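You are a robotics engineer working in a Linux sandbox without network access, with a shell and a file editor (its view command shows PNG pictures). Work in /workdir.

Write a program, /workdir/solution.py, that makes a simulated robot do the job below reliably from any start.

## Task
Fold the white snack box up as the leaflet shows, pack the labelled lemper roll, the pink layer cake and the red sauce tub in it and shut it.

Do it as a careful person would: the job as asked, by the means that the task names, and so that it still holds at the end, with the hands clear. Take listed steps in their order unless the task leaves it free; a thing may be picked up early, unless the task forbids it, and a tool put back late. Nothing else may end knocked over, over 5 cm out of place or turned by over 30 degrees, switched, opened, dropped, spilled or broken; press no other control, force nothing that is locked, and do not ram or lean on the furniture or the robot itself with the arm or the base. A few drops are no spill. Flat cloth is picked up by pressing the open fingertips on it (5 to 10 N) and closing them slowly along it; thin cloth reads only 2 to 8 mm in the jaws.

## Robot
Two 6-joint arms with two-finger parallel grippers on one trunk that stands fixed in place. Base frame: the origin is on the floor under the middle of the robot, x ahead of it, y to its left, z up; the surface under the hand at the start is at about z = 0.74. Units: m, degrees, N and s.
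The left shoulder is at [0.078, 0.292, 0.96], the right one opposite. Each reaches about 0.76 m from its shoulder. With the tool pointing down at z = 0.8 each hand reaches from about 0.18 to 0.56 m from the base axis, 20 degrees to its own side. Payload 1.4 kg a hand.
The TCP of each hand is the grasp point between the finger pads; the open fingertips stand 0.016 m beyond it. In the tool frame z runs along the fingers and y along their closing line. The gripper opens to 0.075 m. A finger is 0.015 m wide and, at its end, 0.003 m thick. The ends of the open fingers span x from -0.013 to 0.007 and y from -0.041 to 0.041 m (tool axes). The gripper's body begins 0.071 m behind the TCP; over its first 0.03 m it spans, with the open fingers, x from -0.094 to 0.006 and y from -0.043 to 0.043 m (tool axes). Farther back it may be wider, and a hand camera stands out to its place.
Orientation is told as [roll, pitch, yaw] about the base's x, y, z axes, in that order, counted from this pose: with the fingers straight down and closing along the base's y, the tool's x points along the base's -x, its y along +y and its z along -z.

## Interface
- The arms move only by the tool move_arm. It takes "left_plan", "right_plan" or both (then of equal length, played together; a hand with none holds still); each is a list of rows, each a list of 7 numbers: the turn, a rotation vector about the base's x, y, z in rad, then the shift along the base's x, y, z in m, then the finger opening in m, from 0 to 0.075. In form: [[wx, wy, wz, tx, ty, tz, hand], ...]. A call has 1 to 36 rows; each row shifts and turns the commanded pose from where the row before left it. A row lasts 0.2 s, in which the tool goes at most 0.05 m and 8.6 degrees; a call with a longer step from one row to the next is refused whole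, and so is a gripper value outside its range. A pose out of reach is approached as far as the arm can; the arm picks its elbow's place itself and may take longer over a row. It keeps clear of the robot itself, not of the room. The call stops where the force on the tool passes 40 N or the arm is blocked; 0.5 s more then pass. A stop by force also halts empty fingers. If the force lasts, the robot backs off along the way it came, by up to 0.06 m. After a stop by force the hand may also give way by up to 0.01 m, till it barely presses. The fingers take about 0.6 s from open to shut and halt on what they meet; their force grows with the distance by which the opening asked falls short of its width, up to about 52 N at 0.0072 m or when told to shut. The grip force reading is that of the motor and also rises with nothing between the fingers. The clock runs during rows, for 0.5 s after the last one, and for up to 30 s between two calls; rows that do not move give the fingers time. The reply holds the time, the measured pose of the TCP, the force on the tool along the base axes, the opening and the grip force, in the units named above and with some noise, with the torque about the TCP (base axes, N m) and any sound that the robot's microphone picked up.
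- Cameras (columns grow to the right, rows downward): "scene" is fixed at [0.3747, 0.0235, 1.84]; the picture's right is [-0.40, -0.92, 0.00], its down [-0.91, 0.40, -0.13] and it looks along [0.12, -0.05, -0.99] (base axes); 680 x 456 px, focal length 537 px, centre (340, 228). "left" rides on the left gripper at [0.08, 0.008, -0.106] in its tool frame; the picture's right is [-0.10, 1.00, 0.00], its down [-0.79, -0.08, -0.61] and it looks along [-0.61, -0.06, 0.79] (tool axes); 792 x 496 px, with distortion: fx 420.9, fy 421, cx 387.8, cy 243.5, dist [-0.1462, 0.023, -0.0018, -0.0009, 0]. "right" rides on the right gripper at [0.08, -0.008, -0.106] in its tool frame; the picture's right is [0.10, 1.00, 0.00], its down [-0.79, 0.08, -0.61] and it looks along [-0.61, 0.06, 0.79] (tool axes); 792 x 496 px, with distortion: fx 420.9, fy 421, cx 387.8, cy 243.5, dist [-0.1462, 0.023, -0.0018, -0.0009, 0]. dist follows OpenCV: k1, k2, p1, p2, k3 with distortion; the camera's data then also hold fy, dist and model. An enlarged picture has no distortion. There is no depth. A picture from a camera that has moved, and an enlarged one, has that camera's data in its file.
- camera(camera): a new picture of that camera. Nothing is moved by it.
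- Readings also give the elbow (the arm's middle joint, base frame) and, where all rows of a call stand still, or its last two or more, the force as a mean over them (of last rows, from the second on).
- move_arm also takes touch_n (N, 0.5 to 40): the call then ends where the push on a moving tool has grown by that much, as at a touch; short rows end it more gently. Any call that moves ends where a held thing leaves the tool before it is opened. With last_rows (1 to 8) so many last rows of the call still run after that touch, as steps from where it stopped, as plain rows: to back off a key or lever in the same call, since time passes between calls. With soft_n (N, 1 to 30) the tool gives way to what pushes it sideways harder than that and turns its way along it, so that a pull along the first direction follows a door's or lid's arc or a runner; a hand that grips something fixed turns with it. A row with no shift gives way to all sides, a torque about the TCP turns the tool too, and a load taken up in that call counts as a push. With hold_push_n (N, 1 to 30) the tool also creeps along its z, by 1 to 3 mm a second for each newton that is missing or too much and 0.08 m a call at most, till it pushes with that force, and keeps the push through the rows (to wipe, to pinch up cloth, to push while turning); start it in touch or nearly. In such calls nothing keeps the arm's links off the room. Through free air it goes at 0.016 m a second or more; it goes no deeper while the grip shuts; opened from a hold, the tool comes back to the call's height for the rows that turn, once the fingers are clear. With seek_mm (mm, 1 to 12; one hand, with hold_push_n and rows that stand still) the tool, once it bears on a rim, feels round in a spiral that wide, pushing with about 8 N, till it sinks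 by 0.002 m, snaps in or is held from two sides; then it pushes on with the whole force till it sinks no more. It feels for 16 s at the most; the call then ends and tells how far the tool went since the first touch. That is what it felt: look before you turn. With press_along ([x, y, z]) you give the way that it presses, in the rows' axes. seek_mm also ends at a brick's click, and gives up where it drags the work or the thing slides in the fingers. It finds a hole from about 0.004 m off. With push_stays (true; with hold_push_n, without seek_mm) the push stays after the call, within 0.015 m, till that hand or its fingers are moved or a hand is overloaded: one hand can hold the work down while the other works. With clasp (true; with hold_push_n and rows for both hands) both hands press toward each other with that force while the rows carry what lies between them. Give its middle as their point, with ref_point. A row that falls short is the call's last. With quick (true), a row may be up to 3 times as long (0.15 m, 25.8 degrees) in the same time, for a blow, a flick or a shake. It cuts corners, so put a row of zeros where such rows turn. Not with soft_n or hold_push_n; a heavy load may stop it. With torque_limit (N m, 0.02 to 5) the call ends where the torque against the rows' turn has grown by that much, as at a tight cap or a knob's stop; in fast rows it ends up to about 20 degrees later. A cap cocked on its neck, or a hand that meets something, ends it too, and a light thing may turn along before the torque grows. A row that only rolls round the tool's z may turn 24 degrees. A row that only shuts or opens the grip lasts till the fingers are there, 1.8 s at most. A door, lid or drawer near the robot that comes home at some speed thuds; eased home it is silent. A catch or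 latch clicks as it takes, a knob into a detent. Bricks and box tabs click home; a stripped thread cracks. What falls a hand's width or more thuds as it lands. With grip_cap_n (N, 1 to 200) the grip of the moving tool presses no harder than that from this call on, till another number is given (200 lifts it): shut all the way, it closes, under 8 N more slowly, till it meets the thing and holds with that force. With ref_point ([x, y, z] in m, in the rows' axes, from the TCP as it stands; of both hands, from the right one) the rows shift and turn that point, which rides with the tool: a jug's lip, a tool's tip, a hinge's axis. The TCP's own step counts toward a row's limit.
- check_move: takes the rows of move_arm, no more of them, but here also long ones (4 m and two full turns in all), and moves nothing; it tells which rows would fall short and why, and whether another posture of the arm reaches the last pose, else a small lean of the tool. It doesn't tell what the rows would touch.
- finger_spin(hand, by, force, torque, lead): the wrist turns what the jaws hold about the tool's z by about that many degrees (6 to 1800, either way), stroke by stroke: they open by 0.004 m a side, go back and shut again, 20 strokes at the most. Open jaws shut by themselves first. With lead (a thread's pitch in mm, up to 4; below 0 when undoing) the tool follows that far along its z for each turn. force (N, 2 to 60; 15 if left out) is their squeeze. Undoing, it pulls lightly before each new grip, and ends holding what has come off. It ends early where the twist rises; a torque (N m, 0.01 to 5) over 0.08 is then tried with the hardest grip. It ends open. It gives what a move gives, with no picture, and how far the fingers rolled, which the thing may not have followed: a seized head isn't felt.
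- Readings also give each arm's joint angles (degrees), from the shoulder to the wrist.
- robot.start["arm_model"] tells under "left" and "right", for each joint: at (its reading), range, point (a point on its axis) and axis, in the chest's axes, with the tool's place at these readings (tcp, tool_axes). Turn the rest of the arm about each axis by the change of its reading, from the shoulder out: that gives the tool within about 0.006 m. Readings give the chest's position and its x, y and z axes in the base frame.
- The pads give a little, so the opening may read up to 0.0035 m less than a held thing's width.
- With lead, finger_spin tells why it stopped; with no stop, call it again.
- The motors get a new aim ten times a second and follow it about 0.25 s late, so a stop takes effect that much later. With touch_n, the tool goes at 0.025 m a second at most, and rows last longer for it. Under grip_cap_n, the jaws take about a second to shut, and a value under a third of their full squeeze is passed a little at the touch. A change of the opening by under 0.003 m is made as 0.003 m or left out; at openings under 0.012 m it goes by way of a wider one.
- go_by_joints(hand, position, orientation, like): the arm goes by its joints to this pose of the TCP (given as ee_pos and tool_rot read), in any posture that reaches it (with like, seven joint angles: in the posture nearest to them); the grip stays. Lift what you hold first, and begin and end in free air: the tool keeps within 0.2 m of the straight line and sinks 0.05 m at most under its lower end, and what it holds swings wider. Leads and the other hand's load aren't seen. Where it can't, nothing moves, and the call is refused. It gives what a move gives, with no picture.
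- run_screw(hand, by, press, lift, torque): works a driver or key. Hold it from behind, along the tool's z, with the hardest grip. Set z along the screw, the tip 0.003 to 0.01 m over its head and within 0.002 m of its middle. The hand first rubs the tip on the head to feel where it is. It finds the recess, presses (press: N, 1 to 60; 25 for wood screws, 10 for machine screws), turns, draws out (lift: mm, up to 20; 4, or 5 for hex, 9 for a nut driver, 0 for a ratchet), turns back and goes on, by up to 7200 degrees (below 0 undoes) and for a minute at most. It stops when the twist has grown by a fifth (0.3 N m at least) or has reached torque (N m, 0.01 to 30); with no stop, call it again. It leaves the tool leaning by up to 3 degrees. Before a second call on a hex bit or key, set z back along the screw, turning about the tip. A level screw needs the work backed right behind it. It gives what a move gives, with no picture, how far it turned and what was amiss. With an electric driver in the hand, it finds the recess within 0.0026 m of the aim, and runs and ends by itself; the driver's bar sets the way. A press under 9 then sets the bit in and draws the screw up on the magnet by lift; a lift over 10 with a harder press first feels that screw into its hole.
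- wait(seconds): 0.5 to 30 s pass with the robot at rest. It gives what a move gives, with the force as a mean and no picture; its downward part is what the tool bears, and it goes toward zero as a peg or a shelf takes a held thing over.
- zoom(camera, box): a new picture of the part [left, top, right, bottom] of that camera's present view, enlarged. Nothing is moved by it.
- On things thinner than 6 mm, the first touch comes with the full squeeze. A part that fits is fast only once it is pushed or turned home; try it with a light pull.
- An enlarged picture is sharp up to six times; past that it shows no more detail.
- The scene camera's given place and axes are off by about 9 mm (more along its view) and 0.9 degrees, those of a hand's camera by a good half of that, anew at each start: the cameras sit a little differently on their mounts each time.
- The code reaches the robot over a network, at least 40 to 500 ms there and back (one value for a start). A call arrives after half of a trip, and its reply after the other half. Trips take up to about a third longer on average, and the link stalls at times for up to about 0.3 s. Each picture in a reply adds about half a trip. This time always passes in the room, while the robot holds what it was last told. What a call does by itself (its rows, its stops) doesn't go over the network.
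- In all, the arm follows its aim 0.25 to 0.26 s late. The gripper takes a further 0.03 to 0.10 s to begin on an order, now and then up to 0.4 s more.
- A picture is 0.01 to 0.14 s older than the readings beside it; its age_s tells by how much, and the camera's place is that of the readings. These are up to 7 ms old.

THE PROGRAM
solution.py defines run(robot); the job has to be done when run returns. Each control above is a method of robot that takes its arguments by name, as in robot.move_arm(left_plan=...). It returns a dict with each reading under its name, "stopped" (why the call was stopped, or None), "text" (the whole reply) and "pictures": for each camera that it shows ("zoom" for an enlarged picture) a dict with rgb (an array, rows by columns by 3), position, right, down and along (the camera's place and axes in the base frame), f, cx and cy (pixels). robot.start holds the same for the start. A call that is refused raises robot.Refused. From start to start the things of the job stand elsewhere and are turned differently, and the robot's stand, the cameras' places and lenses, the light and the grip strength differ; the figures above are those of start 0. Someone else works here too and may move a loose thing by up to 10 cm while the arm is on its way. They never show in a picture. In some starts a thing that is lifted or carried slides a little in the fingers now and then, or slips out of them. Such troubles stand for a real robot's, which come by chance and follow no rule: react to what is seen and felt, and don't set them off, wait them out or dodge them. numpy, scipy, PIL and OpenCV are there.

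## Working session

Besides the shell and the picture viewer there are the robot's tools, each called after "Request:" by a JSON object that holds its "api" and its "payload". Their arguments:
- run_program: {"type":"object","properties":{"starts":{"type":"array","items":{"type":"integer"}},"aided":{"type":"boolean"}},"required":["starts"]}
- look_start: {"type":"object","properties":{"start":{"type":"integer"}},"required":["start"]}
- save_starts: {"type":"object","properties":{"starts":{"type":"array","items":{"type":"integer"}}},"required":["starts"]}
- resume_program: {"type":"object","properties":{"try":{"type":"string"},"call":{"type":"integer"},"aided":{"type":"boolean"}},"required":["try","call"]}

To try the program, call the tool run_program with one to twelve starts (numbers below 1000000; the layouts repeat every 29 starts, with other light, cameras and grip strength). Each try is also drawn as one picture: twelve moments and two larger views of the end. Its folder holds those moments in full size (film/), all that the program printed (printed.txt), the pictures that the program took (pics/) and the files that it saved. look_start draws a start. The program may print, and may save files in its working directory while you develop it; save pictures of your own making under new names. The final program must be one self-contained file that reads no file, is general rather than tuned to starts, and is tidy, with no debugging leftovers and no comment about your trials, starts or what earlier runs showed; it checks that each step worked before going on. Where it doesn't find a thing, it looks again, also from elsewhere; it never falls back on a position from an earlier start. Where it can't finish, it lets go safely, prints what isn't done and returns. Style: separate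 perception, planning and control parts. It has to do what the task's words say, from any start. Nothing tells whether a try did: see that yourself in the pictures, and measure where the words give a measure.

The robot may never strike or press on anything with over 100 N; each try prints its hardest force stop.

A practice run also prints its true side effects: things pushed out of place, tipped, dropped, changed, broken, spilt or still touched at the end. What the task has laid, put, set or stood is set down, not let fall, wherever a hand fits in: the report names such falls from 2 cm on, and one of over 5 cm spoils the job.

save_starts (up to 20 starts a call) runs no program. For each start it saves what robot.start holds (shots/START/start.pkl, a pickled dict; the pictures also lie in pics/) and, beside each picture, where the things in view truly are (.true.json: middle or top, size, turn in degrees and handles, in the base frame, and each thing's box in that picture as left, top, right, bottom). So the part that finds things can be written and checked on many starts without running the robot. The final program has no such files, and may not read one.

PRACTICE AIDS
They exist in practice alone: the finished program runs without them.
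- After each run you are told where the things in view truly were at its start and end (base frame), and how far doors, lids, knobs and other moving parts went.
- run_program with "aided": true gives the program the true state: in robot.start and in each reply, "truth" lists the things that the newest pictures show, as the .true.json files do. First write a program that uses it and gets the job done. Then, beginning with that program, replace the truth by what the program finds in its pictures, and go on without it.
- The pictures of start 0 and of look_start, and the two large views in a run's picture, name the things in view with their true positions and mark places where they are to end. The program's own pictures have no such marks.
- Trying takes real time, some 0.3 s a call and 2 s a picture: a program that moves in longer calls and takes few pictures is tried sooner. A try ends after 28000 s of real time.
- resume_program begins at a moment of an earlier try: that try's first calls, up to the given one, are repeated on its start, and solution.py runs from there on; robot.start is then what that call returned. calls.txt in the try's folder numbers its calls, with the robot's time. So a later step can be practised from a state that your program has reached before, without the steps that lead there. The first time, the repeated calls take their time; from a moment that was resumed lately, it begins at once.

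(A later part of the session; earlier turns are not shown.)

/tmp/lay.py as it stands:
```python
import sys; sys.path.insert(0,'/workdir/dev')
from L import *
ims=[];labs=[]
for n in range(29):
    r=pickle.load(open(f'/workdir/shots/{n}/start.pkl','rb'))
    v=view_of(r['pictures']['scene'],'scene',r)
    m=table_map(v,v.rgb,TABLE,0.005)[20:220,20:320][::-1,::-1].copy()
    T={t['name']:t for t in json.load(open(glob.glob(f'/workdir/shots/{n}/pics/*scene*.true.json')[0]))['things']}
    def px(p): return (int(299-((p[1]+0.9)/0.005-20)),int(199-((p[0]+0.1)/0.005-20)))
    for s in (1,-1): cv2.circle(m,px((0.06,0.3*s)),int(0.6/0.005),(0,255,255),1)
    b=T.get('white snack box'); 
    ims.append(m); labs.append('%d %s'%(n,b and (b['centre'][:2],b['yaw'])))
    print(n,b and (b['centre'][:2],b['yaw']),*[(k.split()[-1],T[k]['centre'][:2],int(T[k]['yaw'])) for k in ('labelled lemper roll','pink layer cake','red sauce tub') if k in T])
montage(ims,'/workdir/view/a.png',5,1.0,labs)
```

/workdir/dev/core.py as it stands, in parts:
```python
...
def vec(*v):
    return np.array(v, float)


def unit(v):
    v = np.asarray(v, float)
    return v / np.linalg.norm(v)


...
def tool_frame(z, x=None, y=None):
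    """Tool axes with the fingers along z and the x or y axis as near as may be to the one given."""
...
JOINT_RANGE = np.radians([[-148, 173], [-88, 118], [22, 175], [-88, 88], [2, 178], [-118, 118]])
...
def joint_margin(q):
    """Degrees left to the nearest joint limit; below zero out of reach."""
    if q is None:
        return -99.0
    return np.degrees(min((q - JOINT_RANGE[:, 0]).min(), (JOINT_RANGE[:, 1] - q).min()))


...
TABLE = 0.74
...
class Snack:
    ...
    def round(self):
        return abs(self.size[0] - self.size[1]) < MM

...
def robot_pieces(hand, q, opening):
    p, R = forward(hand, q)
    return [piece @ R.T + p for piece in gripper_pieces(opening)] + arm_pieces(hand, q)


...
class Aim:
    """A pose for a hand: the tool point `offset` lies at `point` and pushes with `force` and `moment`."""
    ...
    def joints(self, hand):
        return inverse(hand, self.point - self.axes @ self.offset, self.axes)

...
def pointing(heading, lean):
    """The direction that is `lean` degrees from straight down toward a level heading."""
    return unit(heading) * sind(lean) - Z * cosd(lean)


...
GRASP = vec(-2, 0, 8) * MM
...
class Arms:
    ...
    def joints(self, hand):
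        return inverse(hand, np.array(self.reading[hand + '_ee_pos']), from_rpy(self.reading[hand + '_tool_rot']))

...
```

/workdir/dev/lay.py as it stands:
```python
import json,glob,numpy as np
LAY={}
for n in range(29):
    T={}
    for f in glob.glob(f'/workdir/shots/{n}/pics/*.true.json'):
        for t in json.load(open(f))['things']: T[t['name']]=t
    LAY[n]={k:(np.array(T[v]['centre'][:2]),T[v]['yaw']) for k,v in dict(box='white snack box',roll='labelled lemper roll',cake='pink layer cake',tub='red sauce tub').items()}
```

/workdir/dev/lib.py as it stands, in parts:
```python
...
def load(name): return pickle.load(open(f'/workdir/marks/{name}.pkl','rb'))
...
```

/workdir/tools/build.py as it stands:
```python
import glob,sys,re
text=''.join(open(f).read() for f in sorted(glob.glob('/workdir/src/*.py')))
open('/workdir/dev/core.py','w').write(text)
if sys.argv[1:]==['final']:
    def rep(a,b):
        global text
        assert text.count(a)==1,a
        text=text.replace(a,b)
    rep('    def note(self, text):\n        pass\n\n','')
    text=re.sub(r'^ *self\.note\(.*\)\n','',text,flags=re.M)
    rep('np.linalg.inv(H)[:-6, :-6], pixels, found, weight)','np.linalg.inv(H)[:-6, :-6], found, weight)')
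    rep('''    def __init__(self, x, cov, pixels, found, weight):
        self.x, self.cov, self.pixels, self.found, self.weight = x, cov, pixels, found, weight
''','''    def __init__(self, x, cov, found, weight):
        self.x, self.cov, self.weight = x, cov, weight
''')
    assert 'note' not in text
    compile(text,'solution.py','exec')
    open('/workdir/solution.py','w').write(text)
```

```bash
cd /workdir && sed -n '/== 1 /,$p' runs/115_start169/log.txt | cut -c1-220 | grep -v "^Trying\|^!!" | head -30; python3 - <<'EOF'
import json,glob,numpy as np
rows=[]
for s in range(29):
    t=json.load(open(glob.glob(f'/workdir/shots/{s}/pics/*scene.true.json')[0]))
    t=t['things'] if isinstance(t,dict) and 'things' in t else t
    for k in t:
        if any(n in k['name'] for n in('lemper','cake','sauce')):
            c=np.array(k['centre']); d=min(np.linalg.norm(c[:2]-[0.078,y]) for y in(0.292,-0.292))
            rows.append((round(d,3),s,k['name'][-4:],c[:2].round(3).tolist()))
print(sorted(rows)[::-1][:16], len(rows))
EOF
```

```text
== 1 lay the blank out
[9s 0.84 w172][10s 0.87 w377]#34 snacks [0.75] roll at [509 155] err(11,-21,0) z0 tilt0 open [75.0, 75.0]
#36 seen 0.74 open [75.0, 75.0]
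#38 seen 0.71 roll at [509 155] err(8,-20,-2) z0 tilt0 open [75.0, 75.0]
  NOTE 41 stopped in row 10 (left hand): the held thing left the tool; the commanded pose is now the measured one
#42 gripped roll at [508 155] err(10,-20,-4) z0 tilt0 open [54.0, 75.0]
#43 has force 2.8 share 0.38 open [54.0, 75.0]
#45 has force 3.1 share 0.40 roll at [556 351] err(-38,-216,-12) z15 tilt0 open [54.0, 75.0]
#47 set down roll at [554 351] err(-36,-216,-12) z0 tilt0 open [54.0, 75.0]
#51 snacks [0.77] roll at [555 351] err(18,-24,-2) z0 tilt0 open [75.0, 75.0]
[11s 0.84 w172][12s 0.87 w377]#54 snacks [0.89] cake at [685  34] err(6,-27,-1) z0 tilt0 open [75.0, 75.0]
#56 seen 0.52 cake at [729  26] err(-38,-19,-0) z0 tilt0 open [75.0, 75.0]
#58 seen 0.00 cake at [779  16] err(-58,-12,7) z0 tilt0 open [75.0, 75.0]
#58 setback: the layer cake is not where it was r(98,-222,190)F(-0,0,0)o75 box d(-16,7,2) | 
[13s 0.84 w172][14s 0.87 w377]#63 snacks [0.9] cake at [779  16] err(4,-31,-2) z0 tilt0 open [75.0, 75.0]
#63 setback: the layer cake cannot be moved aside r(98,-222,190)F(-0,0,0)o75 box d(-16,7,2) | 
[15s 0.84 w172][16s 0.87 w377]#66 snacks [0.91] cake at [779  16] err(4,-31,-2) z0 tilt0 open [75.0, 75.0]
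#66 setback: the layer cake cannot be moved aside r(98,-222,190)F(-0,0,0)o75 box d(-16,7,2) | 
[17s 0.84 w172][18s 0.87 w377]#69 snacks [0.91] cake at [779  16] err(4,-31,-2) z0 tilt0 open [75.0, 75.0]
#69 setback: the layer cake cannot be moved aside r(98,-222,190)F(-0,0,0)o75 box d(-16,7,2) | 
[19s 0.84 w172][20s 0.87 w377]#72 snacks [0.91] cake at [779  16] err(5,-31,-2) z0 tilt0 open [75.0, 75.0]
#72 setback: the layer cake cannot be moved aside r(98,-222,190)F(-0,0,0)o75 box d(-16,7,2) | 
[21s 0.84 w172][22s 0.87 w377]#75 snacks [0.76] roll at [555 351] err(19,-24,-2) z0 tilt0 open [75.0, 75.0]
[23s 0.84 w172][24s 0.87 w376]#78 snacks [0.91] cake at [779  16] err(4,-31,-1) z0 tilt0 open [75.0, 75.0]
#78 setback: the layer cake cannot be moved aside r(98,-222,190)F(-0,0,0)o75 box d(-16,7,2) | 
[25s 0.84 w172][26s 0.87 w376]#81 snacks [0.9] cake at [779  16] err(4,-31,-2) z0 tilt0 open [75.0, 75.0]
#81 setback: the layer cake cannot be moved aside r(98,-222,190)F(-0,0,0)o75 box d(-16,7,2) | 
[27s 0.84 w172][28s 0.87 w376]#84 snacks [0.91] cake at [779  16] err(4,-31,-2) z0 tilt0 open [75.0, 75.0]
#84 setback: the layer cake cannot be moved aside r(98,-222,190)F(-0,0,0)o75 box d(-16,7,2) | 
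[29s 0.84 w172][30s 0.87 w376]#87 snacks [0.91] cake at [779  16] err(5,-31,-1) z0 tilt0 open [75.0, 75.0]
[(np.float64(0.659), 24, 'cake', [0.685, 0.035]), (np.float64(0.648), 17, 'roll', [0.681, 0.054]), (np.float64(0.641), 11, 'roll', [0.706, 0.162]), (np.float64(0.594), 18, 'roll', [0.655, 0.149]), (np.float64(0.579), 4, 'cake', [0.65, 0.2]), (np.float64(0.561), 2, 'roll', [0.627, 0.177]), (np.float64(0.557), 26, 'cake', [0.619, 0.158]), (np.float64(0.544), 23, 'cake', [0.618, 0.223]), (np.float64(0.539), 9, 'roll', [0.585, 0.109]), (np.float64(0.535), 13, 'roll', [0.569, 0.079]), (np.float64(0.534), 7, 'cake', [0.597, 0.166]), (np.float64(0.514), 22, ' tub', [0.539, -0.519]), (np.float64(0.509), 19, 'cake', [0.586, 0.263]), (np.float64(0.503), 22, 'cake', [0.562, 0.156]), (np.float64(0.503), 6, ' tub', [0.543, -0.484]), (np.float64(0.49), 0, 'cake', [0.568, 0.293])] 87
```

```bash
cd /workdir && cat > /tmp/t.py <<'EOF'
import sys; sys.path.insert(0,'/workdir/dev')
from core import *
h='left'; out=unit(vec(0.701,-0.276,0)); 
for flip in (1,-1):
  for lean in (30,38,46,49,55,60,65,70,75,80):
    best=None
    for d in np.arange(0.6,0.85,0.002):
        axes=tool_frame(pointing(out,lean),x=-flip*out)
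        a=Aim(vec(0.078,0.292,TABLE+0.0165)+d*out,axes,0.07,GRASP)
        q=a.joints(h)
        if q is not None and joint_margin(q)>0:
            P=robot_pieces(h,q,0.07); best=(round(d,3),'table %.0f'%((np.vstack(P)[:,2].min()-TABLE)*1e3),np.degrees(q).round())
    print(flip,lean,best)
print(np.degrees(JOINT_RANGE).round())
EOF
python3 /tmp/t.py; grep -n "def inverse" -A32 src/a_math.py
```

```text
1 30 (np.float64(0.6), 'table 6', array([22., 80., 26., 44., 90.,  0.]))
1 38 (np.float64(0.634), 'table 6', array([22., 84., 23., 36., 90.,  0.]))
1 46 (np.float64(0.664), 'table 6', array([22., 86., 23., 26., 90.,  0.]))
1 49 (np.float64(0.674), 'table 6', array([22., 86., 24., 21., 90.,  0.]))
1 55 (np.float64(0.692), 'table -9', array([22., 87., 26., 12., 90.,  0.]))
1 60 (np.float64(0.706), 'table -22', array([22., 89., 25.,  6., 90.,  0.]))
1 65 (np.float64(0.718), 'table -35', array([22., 92., 24., -1., 90.,  0.]))
1 70 (np.float64(0.726), 'table -47', array([22., 93., 26., -9., 90.,  0.]))
1 75 (np.float64(0.734), 'table -59', array([ 22.,  97.,  23., -14.,  90.,   0.]))
1 80 (np.float64(0.738), 'table -71', array([ 22.,  99.,  23., -22.,  90.,   0.]))
-1 30 None
-1 38 None
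-1 46 None
-1 49 None
-1 55 None
-1 60 None
-1 65 None
-1 70 None
-1 75 None
-1 80 None
[[-148.  173.]
 [ -88.  118.]
 [  22.  175.]
 [ -88.   88.]
 [   2.  178.]
 [-118.  118.]]
136:def inverse(hand, p, R):
137-    s = SIDE[hand]
138-    w = p - R @ WRIST_TO_TCP - SHOULDER[hand]
139-    yaw = np.arctan2(w[1], w[0])
140-    M = rot_z(-yaw) @ R
141-    swing = -np.arcsin(np.clip(M[1, 2], -1, 1))
142-    pitch = np.arctan2(M[0, 2], M[2, 2])
143-    if pitch < -1.0:
144-        pitch += 2 * np.pi
145-    N = rot_x(-swing) @ rot_y(-pitch) @ M
146-    out = np.hypot(w[0], w[1]) - 0.02 - WRIST * np.sin(pitch)
147-    up = w[2] - WRIST * np.cos(pitch)
148-    c = (out ** 2 + up ** 2 - UPPER_ARM ** 2 - FOREARM ** 2) / (2 * UPPER_ARM * FOREARM)
149-    if abs(c) > 1:
150-        return None
151-    bend = np.arccos(c)
152-    shoulder = np.arctan2(out, up) - np.arctan2(FOREARM * np.sin(bend), UPPER_ARM + FOREARM * c)
153-    elbow = bend + FOREARM_BEND
154-    return vec(-s * yaw, shoulder, elbow, pitch - shoulder - elbow, np.pi / 2 - s * swing,
155-               -s * np.arctan2(N[1, 0], N[0, 0]))
156-
157-
158-def joint_margin(q):
159-    """Degrees left to the nearest joint limit; below zero out of reach."""
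160-    if q is None:
161-        return -99.0
162-    return np.degrees(min((q - JOINT_RANGE[:, 0]).min(), (JOINT_RANGE[:, 1] - q).min()))
```

```bash
cd /workdir && python3 tools/build.py final && awk 'length>120' solution.py; python3 -m pyflakes solution.py 2>/dev/null; grep -n "note" solution.py; wc solution.py; cp solution.py /tmp/solution125.py; cp solution.py dev/solution125.py; rm -rf /tmp/src125; cp -r src /tmp/src125; cat tools/dry.py | head -30; timeout 500 python3 tools/plans.py 2>&1 | tail -5
```

```text
  2660  15523 130874 solution.py
"""dry run of solution.py: a robot that only follows its commands; reports reach / body / arm clashes"""
import sys,pickle,re,os,subprocess,runpy
subprocess.run([sys.executable,'/workdir/tools/build.py']); sys.path.insert(0,'/workdir/dev')
import H; from H import *
src=open('/workdir/solution.py').read(); m=re.search(r"Lab\(robot,'(\w+)'",src)
class Fake:
    class Refused(Exception): pass
    def __init__(s):
        if m:
            k=pickle.load(open(f'/workdir/marks/{m.group(1)}.pkl','rb')); s.first=k['start']; s.start=dict(k['A']['reading']); s.pose={h:forward(h,k['A']['command'][h]) for h in HANDS}
        else:
            s.first=s.start=pickle.load(open('/workdir/shots/%s/start.pkl'%(sys.argv[1:] or [28])[0],'rb')); s.pose={h:(np.array(s.start[h+'_ee_pos']),from_rpy(s.start[h+'_tool_rot'])) for h in HANDS}
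        s.r={k:v for k,v in s.start.items() if k!='truth'}; s.start.pop('truth',None); s.n=0; s.rows=0
    def move_arm(s,**k):
        s.n+=1; worst=[9,9]; n=max(len(k.get(h+'_plan',())) for h in HANDS); s.rows+=n
        for i in range(n):
            for h in HANDS:
                if h+'_plan' in k:
                    r=np.array(k[h+'_plan'][i]); assert np.linalg.norm(r[3:6])<0.05 and np.linalg.norm(r[:3])<np.radians(8.6) and 0<=r[6]<=0.075,(h,r)
                    s.pose[h]=(s.pose[h][0]+r[3:6],exp_rot(r[:3])@s.pose[h][1]); s.r[h+'_opening']=max(r[6],0.0024)
            if i%2==0 or i==n-1:
                P={h:robot_pieces(h,inverse(h,*s.pose[h]),s.r[h+'_opening']) for h in HANDS}
                V=np.vstack([p for h in HANDS for p in P[h][:10]]); worst[0]=min(worst[0],V[V[:,2]<1.03][:,0].min()); worst[1]=min(worst[1],gap(P['left'],piece_points(P['right']),0.03))
        if worst[0]<0.18 or worst[1]<0.015:
            import traceback; ln=[f.lineno for f in traceback.extract_stack() if f.filename.endswith('solution.py')]
            print('!! line',ln,'xmin %.0f arms %.0f'%(worst[0]*1e3,worst[1]*1e3),file=sys.stderr)
        for h in HANDS: s.r[h+'_ee_pos']=s.pose[h][0]; s.r[h+'_tool_rot']=to_rpy(s.pose[h][1])
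        s.r.update(stopped=None,text=''); return dict(s.r)
    def wait(s,**k): return dict(s.r,text='')
    def camera(s,camera): return {'pictures':s.first['pictures']}
Traceback (most recent call last):
  File "/workdir/tools/plans.py", line 16, in <module>
    v=view_of(r['pictures']['scene'],'scene',r); hid=E.robot_cover(v); C0=find_carton(v,hid,Carton((0.45,0),LAY[n]["box"][1]),[0]) or Carton(*LAY[n]["box"]); C=Carton(*LAY[n]['box']); v.place=v.place+C.centre-C0.centre
                                                                          ~~~~~~~~~~~^^^^^^^^^^^^^^^^^^^^^^^^^^^^^^^^^^^^^^^^^^^^^
TypeError: find_carton() missing 1 required positional argument: 'tabletop'
```

Request:
{"api": "run_program", "payload": {"starts": [224,225,226,227,228,229,230,231,232,233,234,235], "aided": false}}

```text
start 224: the program ran to its end; ended at 685 s after 375 calls; force stops 0; side effects: none; picture: runs/125_start224/film.png
truly, at the start (base frame, m): white snack box middle [0.441, -0.286, 0.741], turned -14.0 degrees; labelled lemper roll middle [0.508, 0.186, 0.757], turned 0.0 degrees; white snack box inside top [0.442, -0.282, 0.743], turned -14.0 degrees; pink layer cake middle [0.301, 0.123, 0.751], turned -131.0 degrees; red sauce tub middle [0.302, -0.483, 0.753], turned 166.0 degrees; white snack box left lid wing middle [0.377, -0.078, 0.741], turned to 0.0 degrees (shut 90.0, open 0.0); white snack box left back ear middle [0.344, -0.167, 0.741], turned to 0.0 degrees (shut 90.0, open 0.0); white snack box left outer wall middle [0.313, -0.255, 0.741], turned to 0.0 degrees (shut 90.0, open 0.0); white snack box left wall top middle [0.278, -0.246, 0.741], turned to 0.0 degrees (shut 90.0, open 0.0); white snack box left inner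 wall middle [0.244, -0.238, 0.741], turned to 0.0 degrees (shut 90.0, open 0.0); white snack box left front ear middle [0.3, -0.347, 0.741], turned to -0.0 degrees (shut 90.0, open 0.0); white snack box lid middle [0.485, -0.105, 0.741], turned to -0.0 degrees (shut 90.0, open 0.0); white snack box tuck flap middle [0.506, -0.019, 0.741], turned to -0.0 degrees (shut 90.0, open 0.0); white snack box front wall middle [0.418, -0.377, 0.741], turned to 0.0 degrees (shut 90.0, open 0.0); white snack box back wall middle [0.463, -0.194, 0.741], turned to -0.0 degrees (shut 90.0, open 0.0); white snack box right outer wall middle [0.568, -0.317, 0.741], turned to 0.0 degrees (shut 90.0, open 0.0)
truly, at the end (base frame, m): white snack box middle [0.44, 0.008, 0.741], turned -87.0 degrees; white snack box left wall top middle [0.435, 0.103, 0.807], turned to 87.9 degrees (shut 90.0, open 0.0); white snack box left outer wall middle [0.435, 0.106, 0.774], turned to 89.6 degrees (shut 90.0, open 0.0); white snack box left inner wall middle [0.435, 0.099, 0.775], turned to 91.4 degrees (shut 90.0, open 0.0); white snack box left lid wing middle [0.436, 0.094, 0.78], turned to 90.8 degrees (shut 90.0, open 0.0); white snack box right front ear middle [0.41, -0.089, 0.773], turned to 89.5 degrees (shut 90.0, open 0.0); white snack box right wall top middle [0.444, -0.088, 0.807], turned to 87.8 degrees (shut 90.0, open 0.0); white snack box right outer wall middle [0.444, -0.091, 0.774], turned to 89.6 degrees (shut 90.0, open 0.0); white snack box right inner wall middle [0.444, -0.084, 0.775], turned to 91.6 degrees (shut 90.0, open 0.0); white snack box right lid wing middle [0.444, -0.079, 0.78], turned to 91.1 degrees (shut 90.0, open 0.0); white snack box front wall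 middle [0.378, 0.004, 0.774], turned to 89.2 degrees (shut 90.0, open 0.0); white snack box tuck flap middle [0.381, 0.005, 0.773], turned to 88.6 degrees (shut 90.0, open 0.0); white snack box lid middle [0.44, 0.008, 0.804], turned to 91.0 degrees (shut 90.0, open 0.0)
truly, parts that move: white snack box left lid wing turns from 90 (shut) to 0 (open) degrees: 0 at the start, 0 to 172 on the way, 90.8 at the end; white snack box left back ear turns from 90 (shut) to 0 (open) degrees: 0 at the start, 0 to 118.8 on the way, 89.6 at the end; white snack box left outer wall turns from 90 (shut) to 0 (open) degrees: 0 at the start, -1.8 to 90.4 on the way, 89.6 at the end; white snack box left wall top turns from 90 (shut) to 0 (open) degrees: 0 at the start, 0 to 90.4 on the way, 87.9 at the end; white snack box left inner wall turns from 90 (shut) to 0 (open) degrees: 0 at the start, 0 to 116.7 on the way, 91.4 at the end; white snack box left front ear turns from 90 (shut) to 0 (open) degrees: -0 at the start, -0 to 91.5 on the way, 89.5 at the end; white snack box lid turns from 90 (shut) to 0 (open) degrees: -0 at the start, -4.8 to 91.1 on the way, 91 at the end; white snack box tuck flap turns from 90 (shut) to 0 (open) degrees: -0 at the start, -0 to 135.2 on the way, 88.6 at the end
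The box is folded, packed and shut.

start 225: the program ran to its end; ended at 677 s after 352 calls; force stops 1, the hardest at 40 N; side effects: none; picture: runs/125_start225/film.png
truly, at the start (base frame, m): white snack box middle [0.43, -0.215, 0.741], turned 9.0 degrees; labelled lemper roll middle [0.301, 0.141, 0.757], turned 118.0 degrees; white snack box inside top [0.43, -0.211, 0.743], turned 9.0 degrees; pink layer cake middle [0.562, 0.156, 0.751], turned -134.0 degrees; red sauce tub middle [0.539, -0.519, 0.753], turned -57.0 degrees; white snack box left outer wall middle [0.301, -0.235, 0.741], turned to -0.0 degrees (shut 90.0, open 0.0); white snack box left wall top middle [0.265, -0.24, 0.741], turned to 0.0 degrees (shut 90.0, open 0.0); white snack box left inner wall middle [0.231, -0.245, 0.741], turned to 0.0 degrees (shut 90.0, open 0.0); white snack box left back ear middle [0.296, -0.142, 0.741], turned to 0.0 degrees (shut 90.0, open 0.0); white snack box left front ear middle [0.323, -0.325, 0.741], turned to -0.0 degrees (shut 90.0, open 0.0); white snack box left lid wing middle [0.293, -0.046, 0.741], turned to 0.0 degrees (shut 90.0, open 0.0); white snack box tuck flap middle [0.39, 0.057, 0.741], turned to -0.0 degrees (shut 90.0, open 0.0); white snack box back wall middle [0.417, -0.122, 0.741], turned to -0.0 degrees (shut 90.0, open 0.0); white snack box front wall middle [0.444, -0.308, 0.741], turned to 0.0 degrees (shut 90.0, open 0.0); white snack box lid middle [0.403, -0.031, 0.741], turned to -0.0 degrees (shut 90.0, open 0.0); white snack box right outer wall middle [0.56, -0.196, 0.741], turned to 0.0 degrees (shut 90.0, open 0.0)
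truly, at the end (base frame, m): white snack box middle [0.427, -0.011, 0.741], turned -92.0 degrees; white snack box left wall top middle [0.43, 0.084, 0.807], turned to 87.8 degrees (shut 90.0, open 0.0); white snack box left front ear middle [0.396, 0.085, 0.773], turned to 89.5 degrees (shut 90.0, open 0.0); white snack box left outer wall middle [0.431, 0.088, 0.774], turned to 89.6 degrees (shut 90.0, open 0.0); white snack box right wall top middle [0.424, -0.106, 0.807], turned to 88.5 degrees (shut 90.0, open 0.0); white snack box left inner wall middle [0.43, 0.08, 0.775], turned to 91.5 degrees (shut 90.0, open 0.0); white snack box right front ear middle [0.39, -0.105, 0.773], turned to 89.5 degrees (shut 90.0, open 0.0); white snack box left lid wing middle [0.431, 0.076, 0.78], turned to 89.6 degrees (shut 90.0, open 0.0); white snack box right outer wall middle [0.424, -0.109, 0.774], turned to 89.6 degrees (shut 90.0, open 0.0); white snack box right inner wall middle [0.424, -0.102, 0.775], turned to 90.9 degrees (shut 90.0, open 0.0); white snack box right lid wing middle [0.425, -0.098, 0.78], turned to 89.7 degrees (shut 90.0, open 0.0); white snack box front wall middle [0.365, -0.009, 0.774], turned to 89.2 degrees (shut 90.0, open 0.0); white snack box tuck flap middle [0.368, -0.009, 0.773], turned to 88.6 degrees (shut 90.0, open 0.0); white snack box lid middle [0.427, -0.011, 0.804], turned to 91.1 degrees (shut 90.0, open 0.0)
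truly, parts that move: white snack box left outer wall turns from 90 (shut) to 0 (open) degrees: -0 at the start, -0 to 90.3 on the way, 89.6 at the end; white snack box left wall top turns from 90 (shut) to 0 (open) degrees: 0 at the start, 0 to 90.5 on the way, 87.8 at the end; white snack box left inner wall turns from 90 (shut) to 0 (open) degrees: 0 at the start, 0 to 117.6 on the way, 91.5 at the end; white snack box left back ear turns from 90 (shut) to 0 (open) degrees: 0 at the start, -0.9 to 115.9 on the way, 89.6 at the end; white snack box left front ear turns from 90 (shut) to 0 (open) degrees: -0 at the start, -0 to 91.6 on the way, 89.5 at the end; white snack box left lid wing turns from 90 (shut) to 0 (open) degrees: 0 at the start, 0 to 172 on the way, 89.6 at the end; white snack box tuck flap turns from 90 (shut) to 0 (open) degrees: -0 at the start, -0 to 134.5 on the way, 88.6 at the end; white snack box back wall turns from 90 (shut) to 0 (open) degrees: -0 at the start, -0 to 139 on the way, 91.2 at the end
Trying again: stopped in row 14 (left hand): the held thing left the tool; the commanded pose is now the measured one.
The box is folded, packed and shut.

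start 226: the program ran to its end; ended at 707 s after 365 calls; force stops 1, the hardest at 40 N; side effects: none; picture: runs/125_start226/film.png
truly, at the start (base frame, m): white snack box middle [0.436, -0.026, 0.741], turned -89.0 degrees; labelled lemper roll middle [0.455, 0.276, 0.757], turned 97.0 degrees; white snack box inside top [0.44, -0.026, 0.743], turned -89.0 degrees; pink layer cake middle [0.618, 0.223, 0.751], turned -148.0 degrees; red sauce tub middle [0.487, -0.347, 0.753], turned -147.0 degrees; white snack box left front ear middle [0.341, 0.095, 0.741], turned to -0.0 degrees (shut 90.0, open 0.0); white snack box right front ear middle [0.346, -0.15, 0.741], turned to -0.0 degrees (shut 90.0, open 0.0); white snack box left inner wall middle [0.432, 0.177, 0.741], turned to 0.0 degrees (shut 90.0, open 0.0); white snack box left wall top middle [0.433, 0.141, 0.741], turned to 0.0 degrees (shut 90.0, open 0.0); white snack box left outer wall middle [0.434, 0.105, 0.741], turned to 0.0 degrees (shut 90.0, open 0.0); white snack box front wall middle [0.342, -0.027, 0.741], turned to 0.0 degrees (shut 90.0, open 0.0); white snack box right outer wall middle [0.439, -0.157, 0.741], turned to 0.0 degrees (shut 90.0, open 0.0); white snack box right wall top middle [0.439, -0.192, 0.741], turned to 0.0 degrees (shut 90.0, open 0.0); white snack box right inner wall middle [0.44, -0.228, 0.741], turned to 0.0 degrees (shut 90.0, open 0.0); white snack box left back ear middle [0.526, 0.099, 0.741], turned to 0.0 degrees (shut 90.0, open 0.0); white snack box right back ear middle [0.531, -0.146, 0.741], turned to 0.0 degrees (shut 90.0, open 0.0)
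truly, at the end (base frame, m): white snack box middle [0.425, 0.004, 0.741], turned -87.0 degrees; white snack box left wall top middle [0.419, 0.099, 0.807], turned to 87.9 degrees (shut 90.0, open 0.0); white snack box left front ear middle [0.385, 0.097, 0.773], turned to 89.5 degrees (shut 90.0, open 0.0); white snack box left outer wall middle [0.419, 0.102, 0.774], turned to 89.6 degrees (shut 90.0, open 0.0); white snack box right front ear middle [0.396, -0.093, 0.773], turned to 89.5 degrees (shut 90.0, open 0.0); white snack box right wall top middle [0.43, -0.091, 0.807], turned to 90.1 degrees (shut 90.0, open 0.0); white snack box left inner wall middle [0.42, 0.095, 0.775], turned to 91.4 degrees (shut 90.0, open 0.0); white snack box left lid wing middle [0.42, 0.091, 0.78], turned to 89.9 degrees (shut 90.0, open 0.0); white snack box right outer wall middle [0.43, -0.094, 0.774], turned to 89.6 degrees (shut 90.0, open 0.0); white snack box right inner wall middle [0.43, -0.087, 0.774], turned to 89.3 degrees (shut 90.0, open 0.0); white snack box right lid wing middle [0.43, -0.083, 0.78], turned to 90.1 degrees (shut 90.0, open 0.0); white snack box front wall middle [0.363, 0.0, 0.774], turned to 89.2 degrees (shut 90.0, open 0.0); white snack box tuck flap middle [0.366, 0.001, 0.773], turned to 88.6 degrees (shut 90.0, open 0.0)
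truly, parts that move: white snack box left front ear turns from 90 (shut) to 0 (open) degrees: -0 at the start, -0 to 91.8 on the way, 89.5 at the end; white snack box right front ear turns from 90 (shut) to 0 (open) degrees: -0 at the start, -0 to 91.4 on the way, 89.5 at the end; white snack box left inner wall turns from 90 (shut) to 0 (open) degrees: 0 at the start, 0 to 112.2 on the way, 91.4 at the end; white snack box left wall top turns from 90 (shut) to 0 (open) degrees: 0 at the start, 0 to 90.9 on the way, 87.9 at the end; white snack box left outer wall turns from 90 (shut) to 0 (open) degrees: 0 at the start, 0 to 90.4 on the way, 89.6 at the end; white snack box front wall turns from 90 (shut) to 0 (open) degrees: 0 at the start, -5.8 to 117.3 on the way, 89.2 at the end; white snack box right outer wall turns from 90 (shut) to 0 (open) degrees: 0 at the start, -1.7 to 90.4 on the way, 89.6 at the end; white snack box right wall top turns from 90 (shut) to 0 (open) degrees: 0 at the start, 0 to 98.2 on the way, 90.1 at the end
The box is folded, packed and shut.

start 227: the program ran to its end; ended at 844 s after 474 calls; force stops 1, the hardest at 40 N; side effects: none; picture: runs/125_start227/film.png
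truly, at the start (base frame, m): white snack box middle [0.46, -0.228, 0.741], turned -72.0 degrees; labelled lemper roll middle [0.509, 0.155, 0.757], turned 0.0 degrees; white snack box inside top [0.464, -0.226, 0.743], turned -72.0 degrees; pink layer cake middle [0.685, 0.034, 0.751], turned -47.0 degrees; red sauce tub middle [0.491, -0.54, 0.753], turned 104.0 degrees; white snack box front wall middle [0.371, -0.257, 0.741], turned to 0.0 degrees (shut 90.0, open 0.0); white snack box right front ear middle [0.41, -0.373, 0.741], turned to -0.0 degrees (shut 90.0, open 0.0); white snack box left front ear middle [0.334, -0.14, 0.741], turned to -0.0 degrees (shut 90.0, open 0.0); white snack box right outer wall middle [0.501, -0.352, 0.741], turned to 0.0 degrees (shut 90.0, open 0.0); white snack box left outer wall middle [0.42, -0.103, 0.741], turned to 0.0 degrees (shut 90.0, open 0.0); white snack box right wall top middle [0.512, -0.386, 0.741], turned to 0.0 degrees (shut 90.0, open 0.0); white snack box left wall top middle [0.409, -0.069, 0.741], turned to 0.0 degrees (shut 90.0, open 0.0); white snack box back wall middle [0.55, -0.199, 0.741], turned to -0.0 degrees (shut 90.0, open 0.0); white snack box right inner wall middle [0.523, -0.42, 0.741], turned to 0.0 degrees (shut 90.0, open 0.0); white snack box left inner wall middle [0.398, -0.035, 0.741], turned to 0.0 degrees (shut 90.0, open 0.0); white snack box right back ear middle [0.586, -0.316, 0.741], turned to 0.0 degrees (shut 90.0, open 0.0)
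truly, at the end (base frame, m): white snack box middle [0.448, 0.011, 0.741], turned -91.0 degrees; labelled lemper roll middle [0.506, 0.372, 0.757], turned 6.0 degrees; white snack box inside top [0.452, 0.011, 0.743], turned -91.0 degrees; pink layer cake middle [0.425, -0.471, 0.751], turned -171.0 degrees; red sauce tub middle [0.491, -0.54, 0.753], turned 104.0 degrees; white snack box right wall top middle [0.447, -0.084, 0.807], turned to 89.1 degrees (shut 90.0, open 0.0); white snack box right lid wing middle [0.509, -0.101, 0.867], turned to 1.3 degrees (shut 90.0, open 0.0); white snack box right outer wall middle [0.447, -0.087, 0.774], turned to 89.6 degrees (shut 90.0, open 0.0); white snack box right inner wall middle [0.447, -0.08, 0.775], turned to 90.3 degrees (shut 90.0, open 0.0); white snack box left wall top middle [0.449, 0.107, 0.807], turned to 90.0 degrees (shut 90.0, open 0.0); white snack box left lid wing middle [0.512, 0.122, 0.867], turned to 1.4 degrees (shut 90.0, open 0.0); white snack box left outer wall middle [0.449, 0.11, 0.774], turned to 89.6 degrees (shut 90.0, open 0.0); white snack box left inner wall middle [0.449, 0.103, 0.775], turned to 89.4 degrees (shut 90.0, open 0.0); white snack box left back ear middle [0.483, 0.106, 0.773], turned to 89.5 degrees (shut 90.0, open 0.0); white snack box front wall middle [0.386, 0.012, 0.774], turned to 89.3 degrees (shut 90.0, open 0.0)
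truly, parts that move: white snack box front wall turns from 90 (shut) to 0 (open) degrees: 0 at the start, -4.2 to 116.9 on the way, 89.3 at the end; white snack box right front ear turns from 90 (shut) to 0 (open) degrees: -0 at the start, -0.3 to 90.8 on the way, 89.5 at the end; white snack box left front ear turns from 90 (shut) to 0 (open) degrees: -0 at the start, -0 to 91.5 on the way, 89.5 at the end; white snack box right outer wall turns from 90 (shut) to 0 (open) degrees: 0 at the start, -2 to 89.9 on the way, 89.6 at the end; white snack box left outer wall turns from 90 (shut) to 0 (open) degrees: 0 at the start, 0 to 90.4 on the way, 89.6 at the end; white snack box right wall top turns from 90 (shut) to 0 (open) degrees: 0 at the start, 0 to 91.4 on the way, 89.1 at the end; white snack box left wall top turns from 90 (shut) to 0 (open) degrees: 0 at the start, -0.1 to 91.1 on the way, 90 at the end; white snack box back wall turns from 90 (shut) to 0 (open) degrees: -0 at the start, -0 to 139.8 on the way, 89.2 at the end
Trying again: the layer cake is not in the fingers.
Trying again: the lemper roll is not where it was.
Trying again: there is no way to get the lemper roll into the box.
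Trying again: there is no way to get the lemper roll into the box.
Trying again: there is no way to get the lemper roll into the box.
Gave up: there is no way to get the lemper roll into the box. Not done: pack the lemper roll; pack the layer cake; pack the sauce tub; bend the tuck flap; bend the right wing; bend the left wing; shut the lid.

start 228: the program ran to its end; ended at 650 s after 349 calls; force stops 0; side effects: none; picture: runs/125_start228/film.png
truly, at the start (base frame, m): white snack box middle [0.46, 0.058, 0.741], turned 179.0 degrees; labelled lemper roll middle [0.486, 0.326, 0.757], turned -65.0 degrees; white snack box inside top [0.46, 0.054, 0.743], turned 179.0 degrees; pink layer cake middle [0.287, 0.323, 0.751], turned 67.0 degrees; red sauce tub middle [0.307, -0.234, 0.753], turned 179.0 degrees; white snack box right back ear middle [0.337, -0.033, 0.741], turned to 0.0 degrees (shut 90.0, open 0.0); white snack box right front ear middle [0.339, 0.152, 0.741], turned to -0.0 degrees (shut 90.0, open 0.0); white snack box right inner wall middle [0.258, 0.061, 0.741], turned to 0.0 degrees (shut 90.0, open 0.0); white snack box right wall top middle [0.293, 0.06, 0.741], turned to 0.0 degrees (shut 90.0, open 0.0); white snack box right outer wall middle [0.329, 0.06, 0.741], turned to 0.0 degrees (shut 90.0, open 0.0); white snack box right lid wing middle [0.347, -0.128, 0.741], turned to 0.0 degrees (shut 90.0, open 0.0); white snack box front wall middle [0.461, 0.152, 0.741], turned to 0.0 degrees (shut 90.0, open 0.0); white snack box back wall middle [0.459, -0.036, 0.741], turned to -0.0 degrees (shut 90.0, open 0.0); white snack box lid middle [0.458, -0.128, 0.741], turned to -0.0 degrees (shut 90.0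, open 0.0); white snack box tuck flap middle [0.457, -0.217, 0.741], turned to -0.0 degrees (shut 90.0, open 0.0); white snack box left front ear middle [0.584, 0.149, 0.741], turned to -0.0 degrees (shut 90.0, open 0.0)
truly, at the end (base frame, m): white snack box middle [0.435, -0.007, 0.741], turned -90.0 degrees; white snack box left wall top middle [0.434, 0.089, 0.807], turned to 89.3 degrees (shut 90.0, open 0.0); white snack box left front ear middle [0.4, 0.088, 0.773], turned to 89.5 degrees (shut 90.0, open 0.0); white snack box right front ear middle [0.401, -0.102, 0.773], turned to 89.6 degrees (shut 90.0, open 0.0); white snack box right wall top middle [0.436, -0.102, 0.807], turned to 87.9 degrees (shut 90.0, open 0.0); white snack box left outer wall middle [0.434, 0.092, 0.774], turned to 89.6 degrees (shut 90.0, open 0.0); white snack box right outer wall middle [0.436, -0.105, 0.774], turned to 89.6 degrees (shut 90.0, open 0.0); white snack box left inner wall middle [0.434, 0.085, 0.775], turned to 90.0 degrees (shut 90.0, open 0.0); white snack box right inner wall middle [0.436, -0.098, 0.775], turned to 91.5 degrees (shut 90.0, open 0.0); white snack box left lid wing middle [0.435, 0.08, 0.78], turned to 91.6 degrees (shut 90.0, open 0.0); white snack box right lid wing middle [0.436, -0.093, 0.78], turned to 91.9 degrees (shut 90.0, open 0.0); white snack box front wall middle [0.373, -0.007, 0.774], turned to 89.2 degrees (shut 90.0, open 0.0); white snack box tuck flap middle [0.376, -0.007, 0.773], turned to 88.6 degrees (shut 90.0, open 0.0)
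truly, parts that move: white snack box right back ear turns from 90 (shut) to 0 (open) degrees: 0 at the start, -0.4 to 118.5 on the way, 89.5 at the end; white snack box right front ear turns from 90 (shut) to 0 (open) degrees: -0 at the start, -0 to 91.6 on the way, 89.6 at the end; white snack box right inner wall turns from 90 (shut) to 0 (open) degrees: 0 at the start, 0 to 119.6 on the way, 91.5 at the end; white snack box right wall top turns from 90 (shut) to 0 (open) degrees: 0 at the start, 0 to 90.3 on the way, 87.9 at the end; white snack box right outer wall turns from 90 (shut) to 0 (open) degrees: 0 at the start, 0 to 90.4 on the way, 89.6 at the end; white snack box right lid wing turns from 90 (shut) to 0 (open) degrees: 0 at the start, 0 to 172 on the way, 91.9 at the end; white snack box front wall turns from 90 (shut) to 0 (open) degrees: 0 at the start, -2.6 to 117.1 on the way, 89.2 at the end; white snack box back wall turns from 90 (shut) to 0 (open) degrees: -0 at the start, -0 to 138.5 on the way, 91.2 at the end
The box is folded, packed and shut.

start 229: the program ran to its end; ended at 773 s after 366 calls; force stops 2, the hardest at 40 N; side effects: none; picture: runs/125_start229/film.png
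truly, at the start (base frame, m): white snack box middle [0.392, -0.144, 0.741], turned -100.0 degrees; labelled lemper roll middle [0.442, 0.226, 0.757], turned 92.0 degrees; white snack box inside top [0.396, -0.144, 0.743], turned -100.0 degrees; pink layer cake middle [0.619, 0.158, 0.751], turned 97.0 degrees; red sauce tub middle [0.482, -0.462, 0.753], turned 95.0 degrees; white snack box left front ear middle [0.321, -0.007, 0.741], turned to -0.0 degrees (shut 90.0, open 0.0); white snack box right front ear middle [0.28, -0.249, 0.741], turned to -0.0 degrees (shut 90.0, open 0.0); white snack box right outer wall middle [0.37, -0.273, 0.741], turned to 0.0 degrees (shut 90.0, open 0.0); white snack box right wall top middle [0.364, -0.308, 0.741], turned to 0.0 degrees (shut 90.0, open 0.0); white snack box right inner wall middle [0.358, -0.343, 0.741], turned to 0.0 degrees (shut 90.0, open 0.0); white snack box front wall middle [0.299, -0.128, 0.741], turned to 0.0 degrees (shut 90.0, open 0.0); white snack box left wall top middle [0.42, 0.021, 0.741], turned to 0.0 degrees (shut 90.0, open 0.0); white snack box left inner wall middle [0.426, 0.056, 0.741], turned to 0.0 degrees (shut 90.0, open 0.0); white snack box left outer wall middle [0.414, -0.015, 0.741], turned to 0.0 degrees (shut 90.0, open 0.0); white snack box right back ear middle [0.463, -0.28, 0.741], turned to 0.0 degrees (shut 90.0, open 0.0); white snack box back wall middle [0.485, -0.16, 0.741], turned to -0.0 degrees (shut 90.0, open 0.0)
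truly, at the end (base frame, m): white snack box middle [0.428, -0.006, 0.741], turned -91.0 degrees; white snack box left wall top middle [0.429, 0.089, 0.807], turned to 86.1 degrees (shut 90.0, open 0.0); white snack box left front ear middle [0.394, 0.089, 0.773], turned to 89.5 degrees (shut 90.0, open 0.0); white snack box right wall top middle [0.427, -0.101, 0.807], turned to 87.3 degrees (shut 90.0, open 0.0); white snack box right front ear middle [0.392, -0.101, 0.773], turned to 89.5 degrees (shut 90.0, open 0.0); white snack box left outer wall middle [0.429, 0.092, 0.774], turned to 89.6 degrees (shut 90.0, open 0.0); white snack box left inner wall middle [0.429, 0.085, 0.775], turned to 93.2 degrees (shut 90.0, open 0.0); white snack box left lid wing middle [0.429, 0.079, 0.78], turned to 93.8 degrees (shut 90.0, open 0.0); white snack box right outer wall middle [0.427, -0.105, 0.774], turned to 89.6 degrees (shut 90.0, open 0.0); white snack box right inner wall middle [0.427, -0.097, 0.775], turned to 92.0 degrees (shut 90.0, open 0.0); white snack box right lid wing middle [0.427, -0.092, 0.78], turned to 92.8 degrees (shut 90.0, open 0.0); white snack box front wall middle [0.366, -0.005, 0.774], turned to 89.2 degrees (shut 90.0, open 0.0); white snack box tuck flap middle [0.369, -0.006, 0.773], turned to 88.6 degrees (shut 90.0, open 0.0); white snack box lid middle [0.428, -0.006, 0.804], turned to 91.0 degrees (shut 90.0, open 0.0)
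truly, parts that move: white snack box left front ear turns from 90 (shut) to 0 (open) degrees: -0 at the start, -0.5 to 91.3 on the way, 89.5 at the end; white snack box right front ear turns from 90 (shut) to 0 (open) degrees: -0 at the start, -0 to 91 on the way, 89.5 at the end; white snack box right outer wall turns from 90 (shut) to 0 (open) degrees: 0 at the start, 0 to 90.4 on the way, 89.6 at the end; white snack box right wall top turns from 90 (shut) to 0 (open) degrees: 0 at the start, 0 to 90 on the way, 87.3 at the end; white snack box right inner wall turns from 90 (shut) to 0 (open) degrees: 0 at the start, -0.1 to 119.5 on the way, 92 at the end; white snack box front wall turns from 90 (shut) to 0 (open) degrees: 0 at the start, -4 to 117.2 on the way, 89.2 at the end; white snack box left wall top turns from 90 (shut) to 0 (open) degrees: 0 at the start, 0 to 89 on the way, 86.1 at the end; white snack box left inner wall turns from 90 (shut) to 0 (open) degrees: 0 at the start, 0 to 109.7 on the way, 93.2 at the end
Trying again: the lemper roll is not where it was.
Trying again: the layer cake is not where it was.
The box is folded, packed and shut.

start 230: the program ran to its end; ended at 707 s after 343 calls; force stops 2, the hardest at 40 N; side effects: none; picture: runs/125_start230/film.png
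truly, at the start (base frame, m): white snack box middle [0.463, -0.175, 0.741], turned -132.0 degrees; labelled lemper roll middle [0.467, 0.205, 0.757], turned 39.0 degrees; white snack box inside top [0.465, -0.177, 0.743], turned -132.0 degrees; pink layer cake middle [0.49, 0.307, 0.751], turned 168.0 degrees; red sauce tub middle [0.527, -0.486, 0.753], turned 107.0 degrees; white snack box right front ear middle [0.312, -0.204, 0.741], turned to -0.0 degrees (shut 90.0, open 0.0); white snack box right outer wall middle [0.375, -0.272, 0.741], turned to 0.0 degrees (shut 90.0, open 0.0); white snack box right wall top middle [0.351, -0.299, 0.741], turned to 0.0 degrees (shut 90.0, open 0.0); white snack box right inner wall middle [0.328, -0.325, 0.741], turned to 0.0 degrees (shut 90.0, open 0.0); white snack box front wall middle [0.393, -0.112, 0.741], turned to 0.0 degrees (shut 90.0, open 0.0); white snack box right back ear middle [0.45, -0.328, 0.741], turned to 0.0 degrees (shut 90.0, open 0.0); white snack box back wall middle [0.533, -0.237, 0.741], turned to -0.0 degrees (shut 90.0, open 0.0); white snack box right lid wing middle [0.528, -0.382, 0.741], turned to 0.0 degrees (shut 90.0, open 0.0); white snack box left front ear middle [0.475, -0.022, 0.741], turned to -0.0 degrees (shut 90.0, open 0.0); white snack box left outer wall middle [0.55, -0.077, 0.741], turned to 0.0 degrees (shut 90.0, open 0.0); white snack box lid middle [0.601, -0.299, 0.741], turned to -0.0 degrees (shut 90.0, open 0.0)
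truly, at the end (base frame, m): white snack box middle [0.418, 0.01, 0.741], turned -85.0 degrees; white snack box left wall top middle [0.409, 0.105, 0.807], turned to 87.8 degrees (shut 90.0, open 0.0); white snack box left front ear middle [0.375, 0.102, 0.773], turned to 89.5 degrees (shut 90.0, open 0.0); white snack box right wall top middle [0.426, -0.084, 0.807], turned to 87.8 degrees (shut 90.0, open 0.0); white snack box left outer wall middle [0.409, 0.109, 0.774], turned to 89.6 degrees (shut 90.0, open 0.0); white snack box left inner wall middle [0.409, 0.101, 0.775], turned to 91.5 degrees (shut 90.0, open 0.0); white snack box right outer wall middle [0.427, -0.088, 0.774], turned to 89.6 degrees (shut 90.0, open 0.0); white snack box left lid wing middle [0.41, 0.096, 0.78], turned to 91.7 degrees (shut 90.0, open 0.0); white snack box right inner wall middle [0.426, -0.081, 0.775], turned to 91.6 degrees (shut 90.0, open 0.0); white snack box right lid wing middle [0.426, -0.075, 0.78], turned to 92.1 degrees (shut 90.0, open 0.0); white snack box front wall middle [0.356, 0.005, 0.774], turned to 89.2 degrees (shut 90.0, open 0.0); white snack box tuck flap middle [0.359, 0.005, 0.773], turned to 88.6 degrees (shut 90.0, open 0.0)
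truly, parts that move: white snack box right front ear turns from 90 (shut) to 0 (open) degrees: -0 at the start, -0 to 91.2 on the way, 89.5 at the end; white snack box right outer wall turns from 90 (shut) to 0 (open) degrees: 0 at the start, 0 to 90.3 on the way, 89.6 at the end; white snack box right wall top turns from 90 (shut) to 0 (open) degrees: 0 at the start, -0.1 to 90.5 on the way, 87.8 at the end; white snack box right inner wall turns from 90 (shut) to 0 (open) degrees: 0 at the start, 0 to 110.9 on the way, 91.6 at the end; white snack box front wall turns from 90 (shut) to 0 (open) degrees: 0 at the start, -4.4 to 117.5 on the way, 89.2 at the end; white snack box right back ear turns from 90 (shut) to 0 (open) degrees: 0 at the start, 0 to 118.5 on the way, 89.5 at the end; white snack box back wall turns from 90 (shut) to 0 (open) degrees: -0 at the start, -0 to 138.9 on the way, 91.2 at the end; white snack box right lid wing turns from 90 (shut) to 0 (open) degrees: 0 at the start, 0 to 172 on the way, 92.1 at the end
The box is folded, packed and shut.

start 231: the program ran to its end; ended at 641 s after 318 calls; force stops 0; side effects: none; picture: runs/125_start231/film.png
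truly, at the start (base frame, m): white snack box middle [0.458, -0.008, 0.741], turned 179.0 degrees; labelled lemper roll middle [0.538, 0.311, 0.757], turned -80.0 degrees; white snack box inside top [0.458, -0.012, 0.743], turned 179.0 degrees; pink layer cake middle [0.326, 0.187, 0.751], turned 53.0 degrees; red sauce tub middle [0.518, -0.384, 0.753], turned -85.0 degrees; white snack box right back ear middle [0.334, -0.097, 0.741], turned to 0.0 degrees (shut 90.0, open 0.0); white snack box right lid wing middle [0.343, -0.192, 0.741], turned to 0.0 degrees (shut 90.0, open 0.0); white snack box right outer wall middle [0.327, -0.005, 0.741], turned to 0.0 degrees (shut 90.0, open 0.0); white snack box right wall top middle [0.292, -0.004, 0.741], turned to 0.0 degrees (shut 90.0, open 0.0); white snack box right inner wall middle [0.256, -0.003, 0.741], turned to 0.0 degrees (shut 90.0, open 0.0); white snack box back wall middle [0.456, -0.102, 0.741], turned to -0.0 degrees (shut 90.0, open 0.0); white snack box lid middle [0.454, -0.194, 0.741], turned to -0.0 degrees (shut 90.0, open 0.0); white snack box right front ear middle [0.338, 0.088, 0.741], turned to -0.0 degrees (shut 90.0, open 0.0); white snack box tuck flap middle [0.452, -0.283, 0.741], turned to -0.0 degrees (shut 90.0, open 0.0); white snack box front wall middle [0.461, 0.086, 0.741], turned to 0.0 degrees (shut 90.0, open 0.0); white snack box left lid wing middle [0.565, -0.197, 0.741], turned to 0.0 degrees (shut 90.0, open 0.0)
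truly, at the end (base frame, m): white snack box middle [0.427, -0.003, 0.741], turned -88.0 degrees; white snack box left wall top middle [0.423, 0.093, 0.807], turned to 88.5 degrees (shut 90.0, open 0.0); white snack box left front ear middle [0.388, 0.091, 0.773], turned to 89.5 degrees (shut 90.0, open 0.0); white snack box left outer wall middle [0.423, 0.096, 0.774], turned to 89.6 degrees (shut 90.0, open 0.0); white snack box right wall top middle [0.431, -0.098, 0.807], turned to 87.9 degrees (shut 90.0, open 0.0); white snack box left inner wall middle [0.423, 0.089, 0.775], turned to 90.9 degrees (shut 90.0, open 0.0); white snack box left lid wing middle [0.424, 0.084, 0.78], turned to 90.8 degrees (shut 90.0, open 0.0); white snack box right outer wall middle [0.431, -0.101, 0.774], turned to 89.6 degrees (shut 90.0, open 0.0); white snack box right inner wall middle [0.431, -0.094, 0.775], turned to 91.5 degrees (shut 90.0, open 0.0); white snack box right lid wing middle [0.431, -0.089, 0.78], turned to 91.0 degrees (shut 90.0, open 0.0); white snack box front wall middle [0.365, -0.005, 0.774], turned to 89.2 degrees (shut 90.0, open 0.0); white snack box tuck flap middle [0.368, -0.005, 0.773], turned to 88.6 degrees (shut 90.0, open 0.0); white snack box lid middle [0.427, -0.003, 0.804], turned to 91.1 degrees (shut 90.0, open 0.0)
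truly, parts that move: white snack box right back ear turns from 90 (shut) to 0 (open) degrees: 0 at the start, -1.3 to 117.8 on the way, 89.6 at the end; white snack box right lid wing turns from 90 (shut) to 0 (open) degrees: 0 at the start, 0 to 172 on the way, 91 at the end; white snack box right outer wall turns from 90 (shut) to 0 (open) degrees: 0 at the start, 0 to 90.4 on the way, 89.6 at the end; white snack box right wall top turns from 90 (shut) to 0 (open) degrees: 0 at the start, 0 to 90.2 on the way, 87.9 at the end; white snack box right inner wall turns from 90 (shut) to 0 (open) degrees: 0 at the start, 0 to 122.3 on the way, 91.5 at the end; white snack box back wall turns from 90 (shut) to 0 (open) degrees: -0 at the start, -0 to 138.5 on the way, 91.1 at the end; white snack box lid turns from 90 (shut) to 0 (open) degrees: -0 at the start, -4.6 to 91.1 on the way, 91.1 at the end; white snack box right front ear turns from 90 (shut) to 0 (open) degrees: -0 at the start, -0 to 91 on the way, 89.5 at the end
The box is folded, packed and shut.

start 232: the program ran to its end; ended at 683 s after 342 calls; force stops 1, the hardest at 40 N; side effects: none; picture: runs/125_start232/film.png
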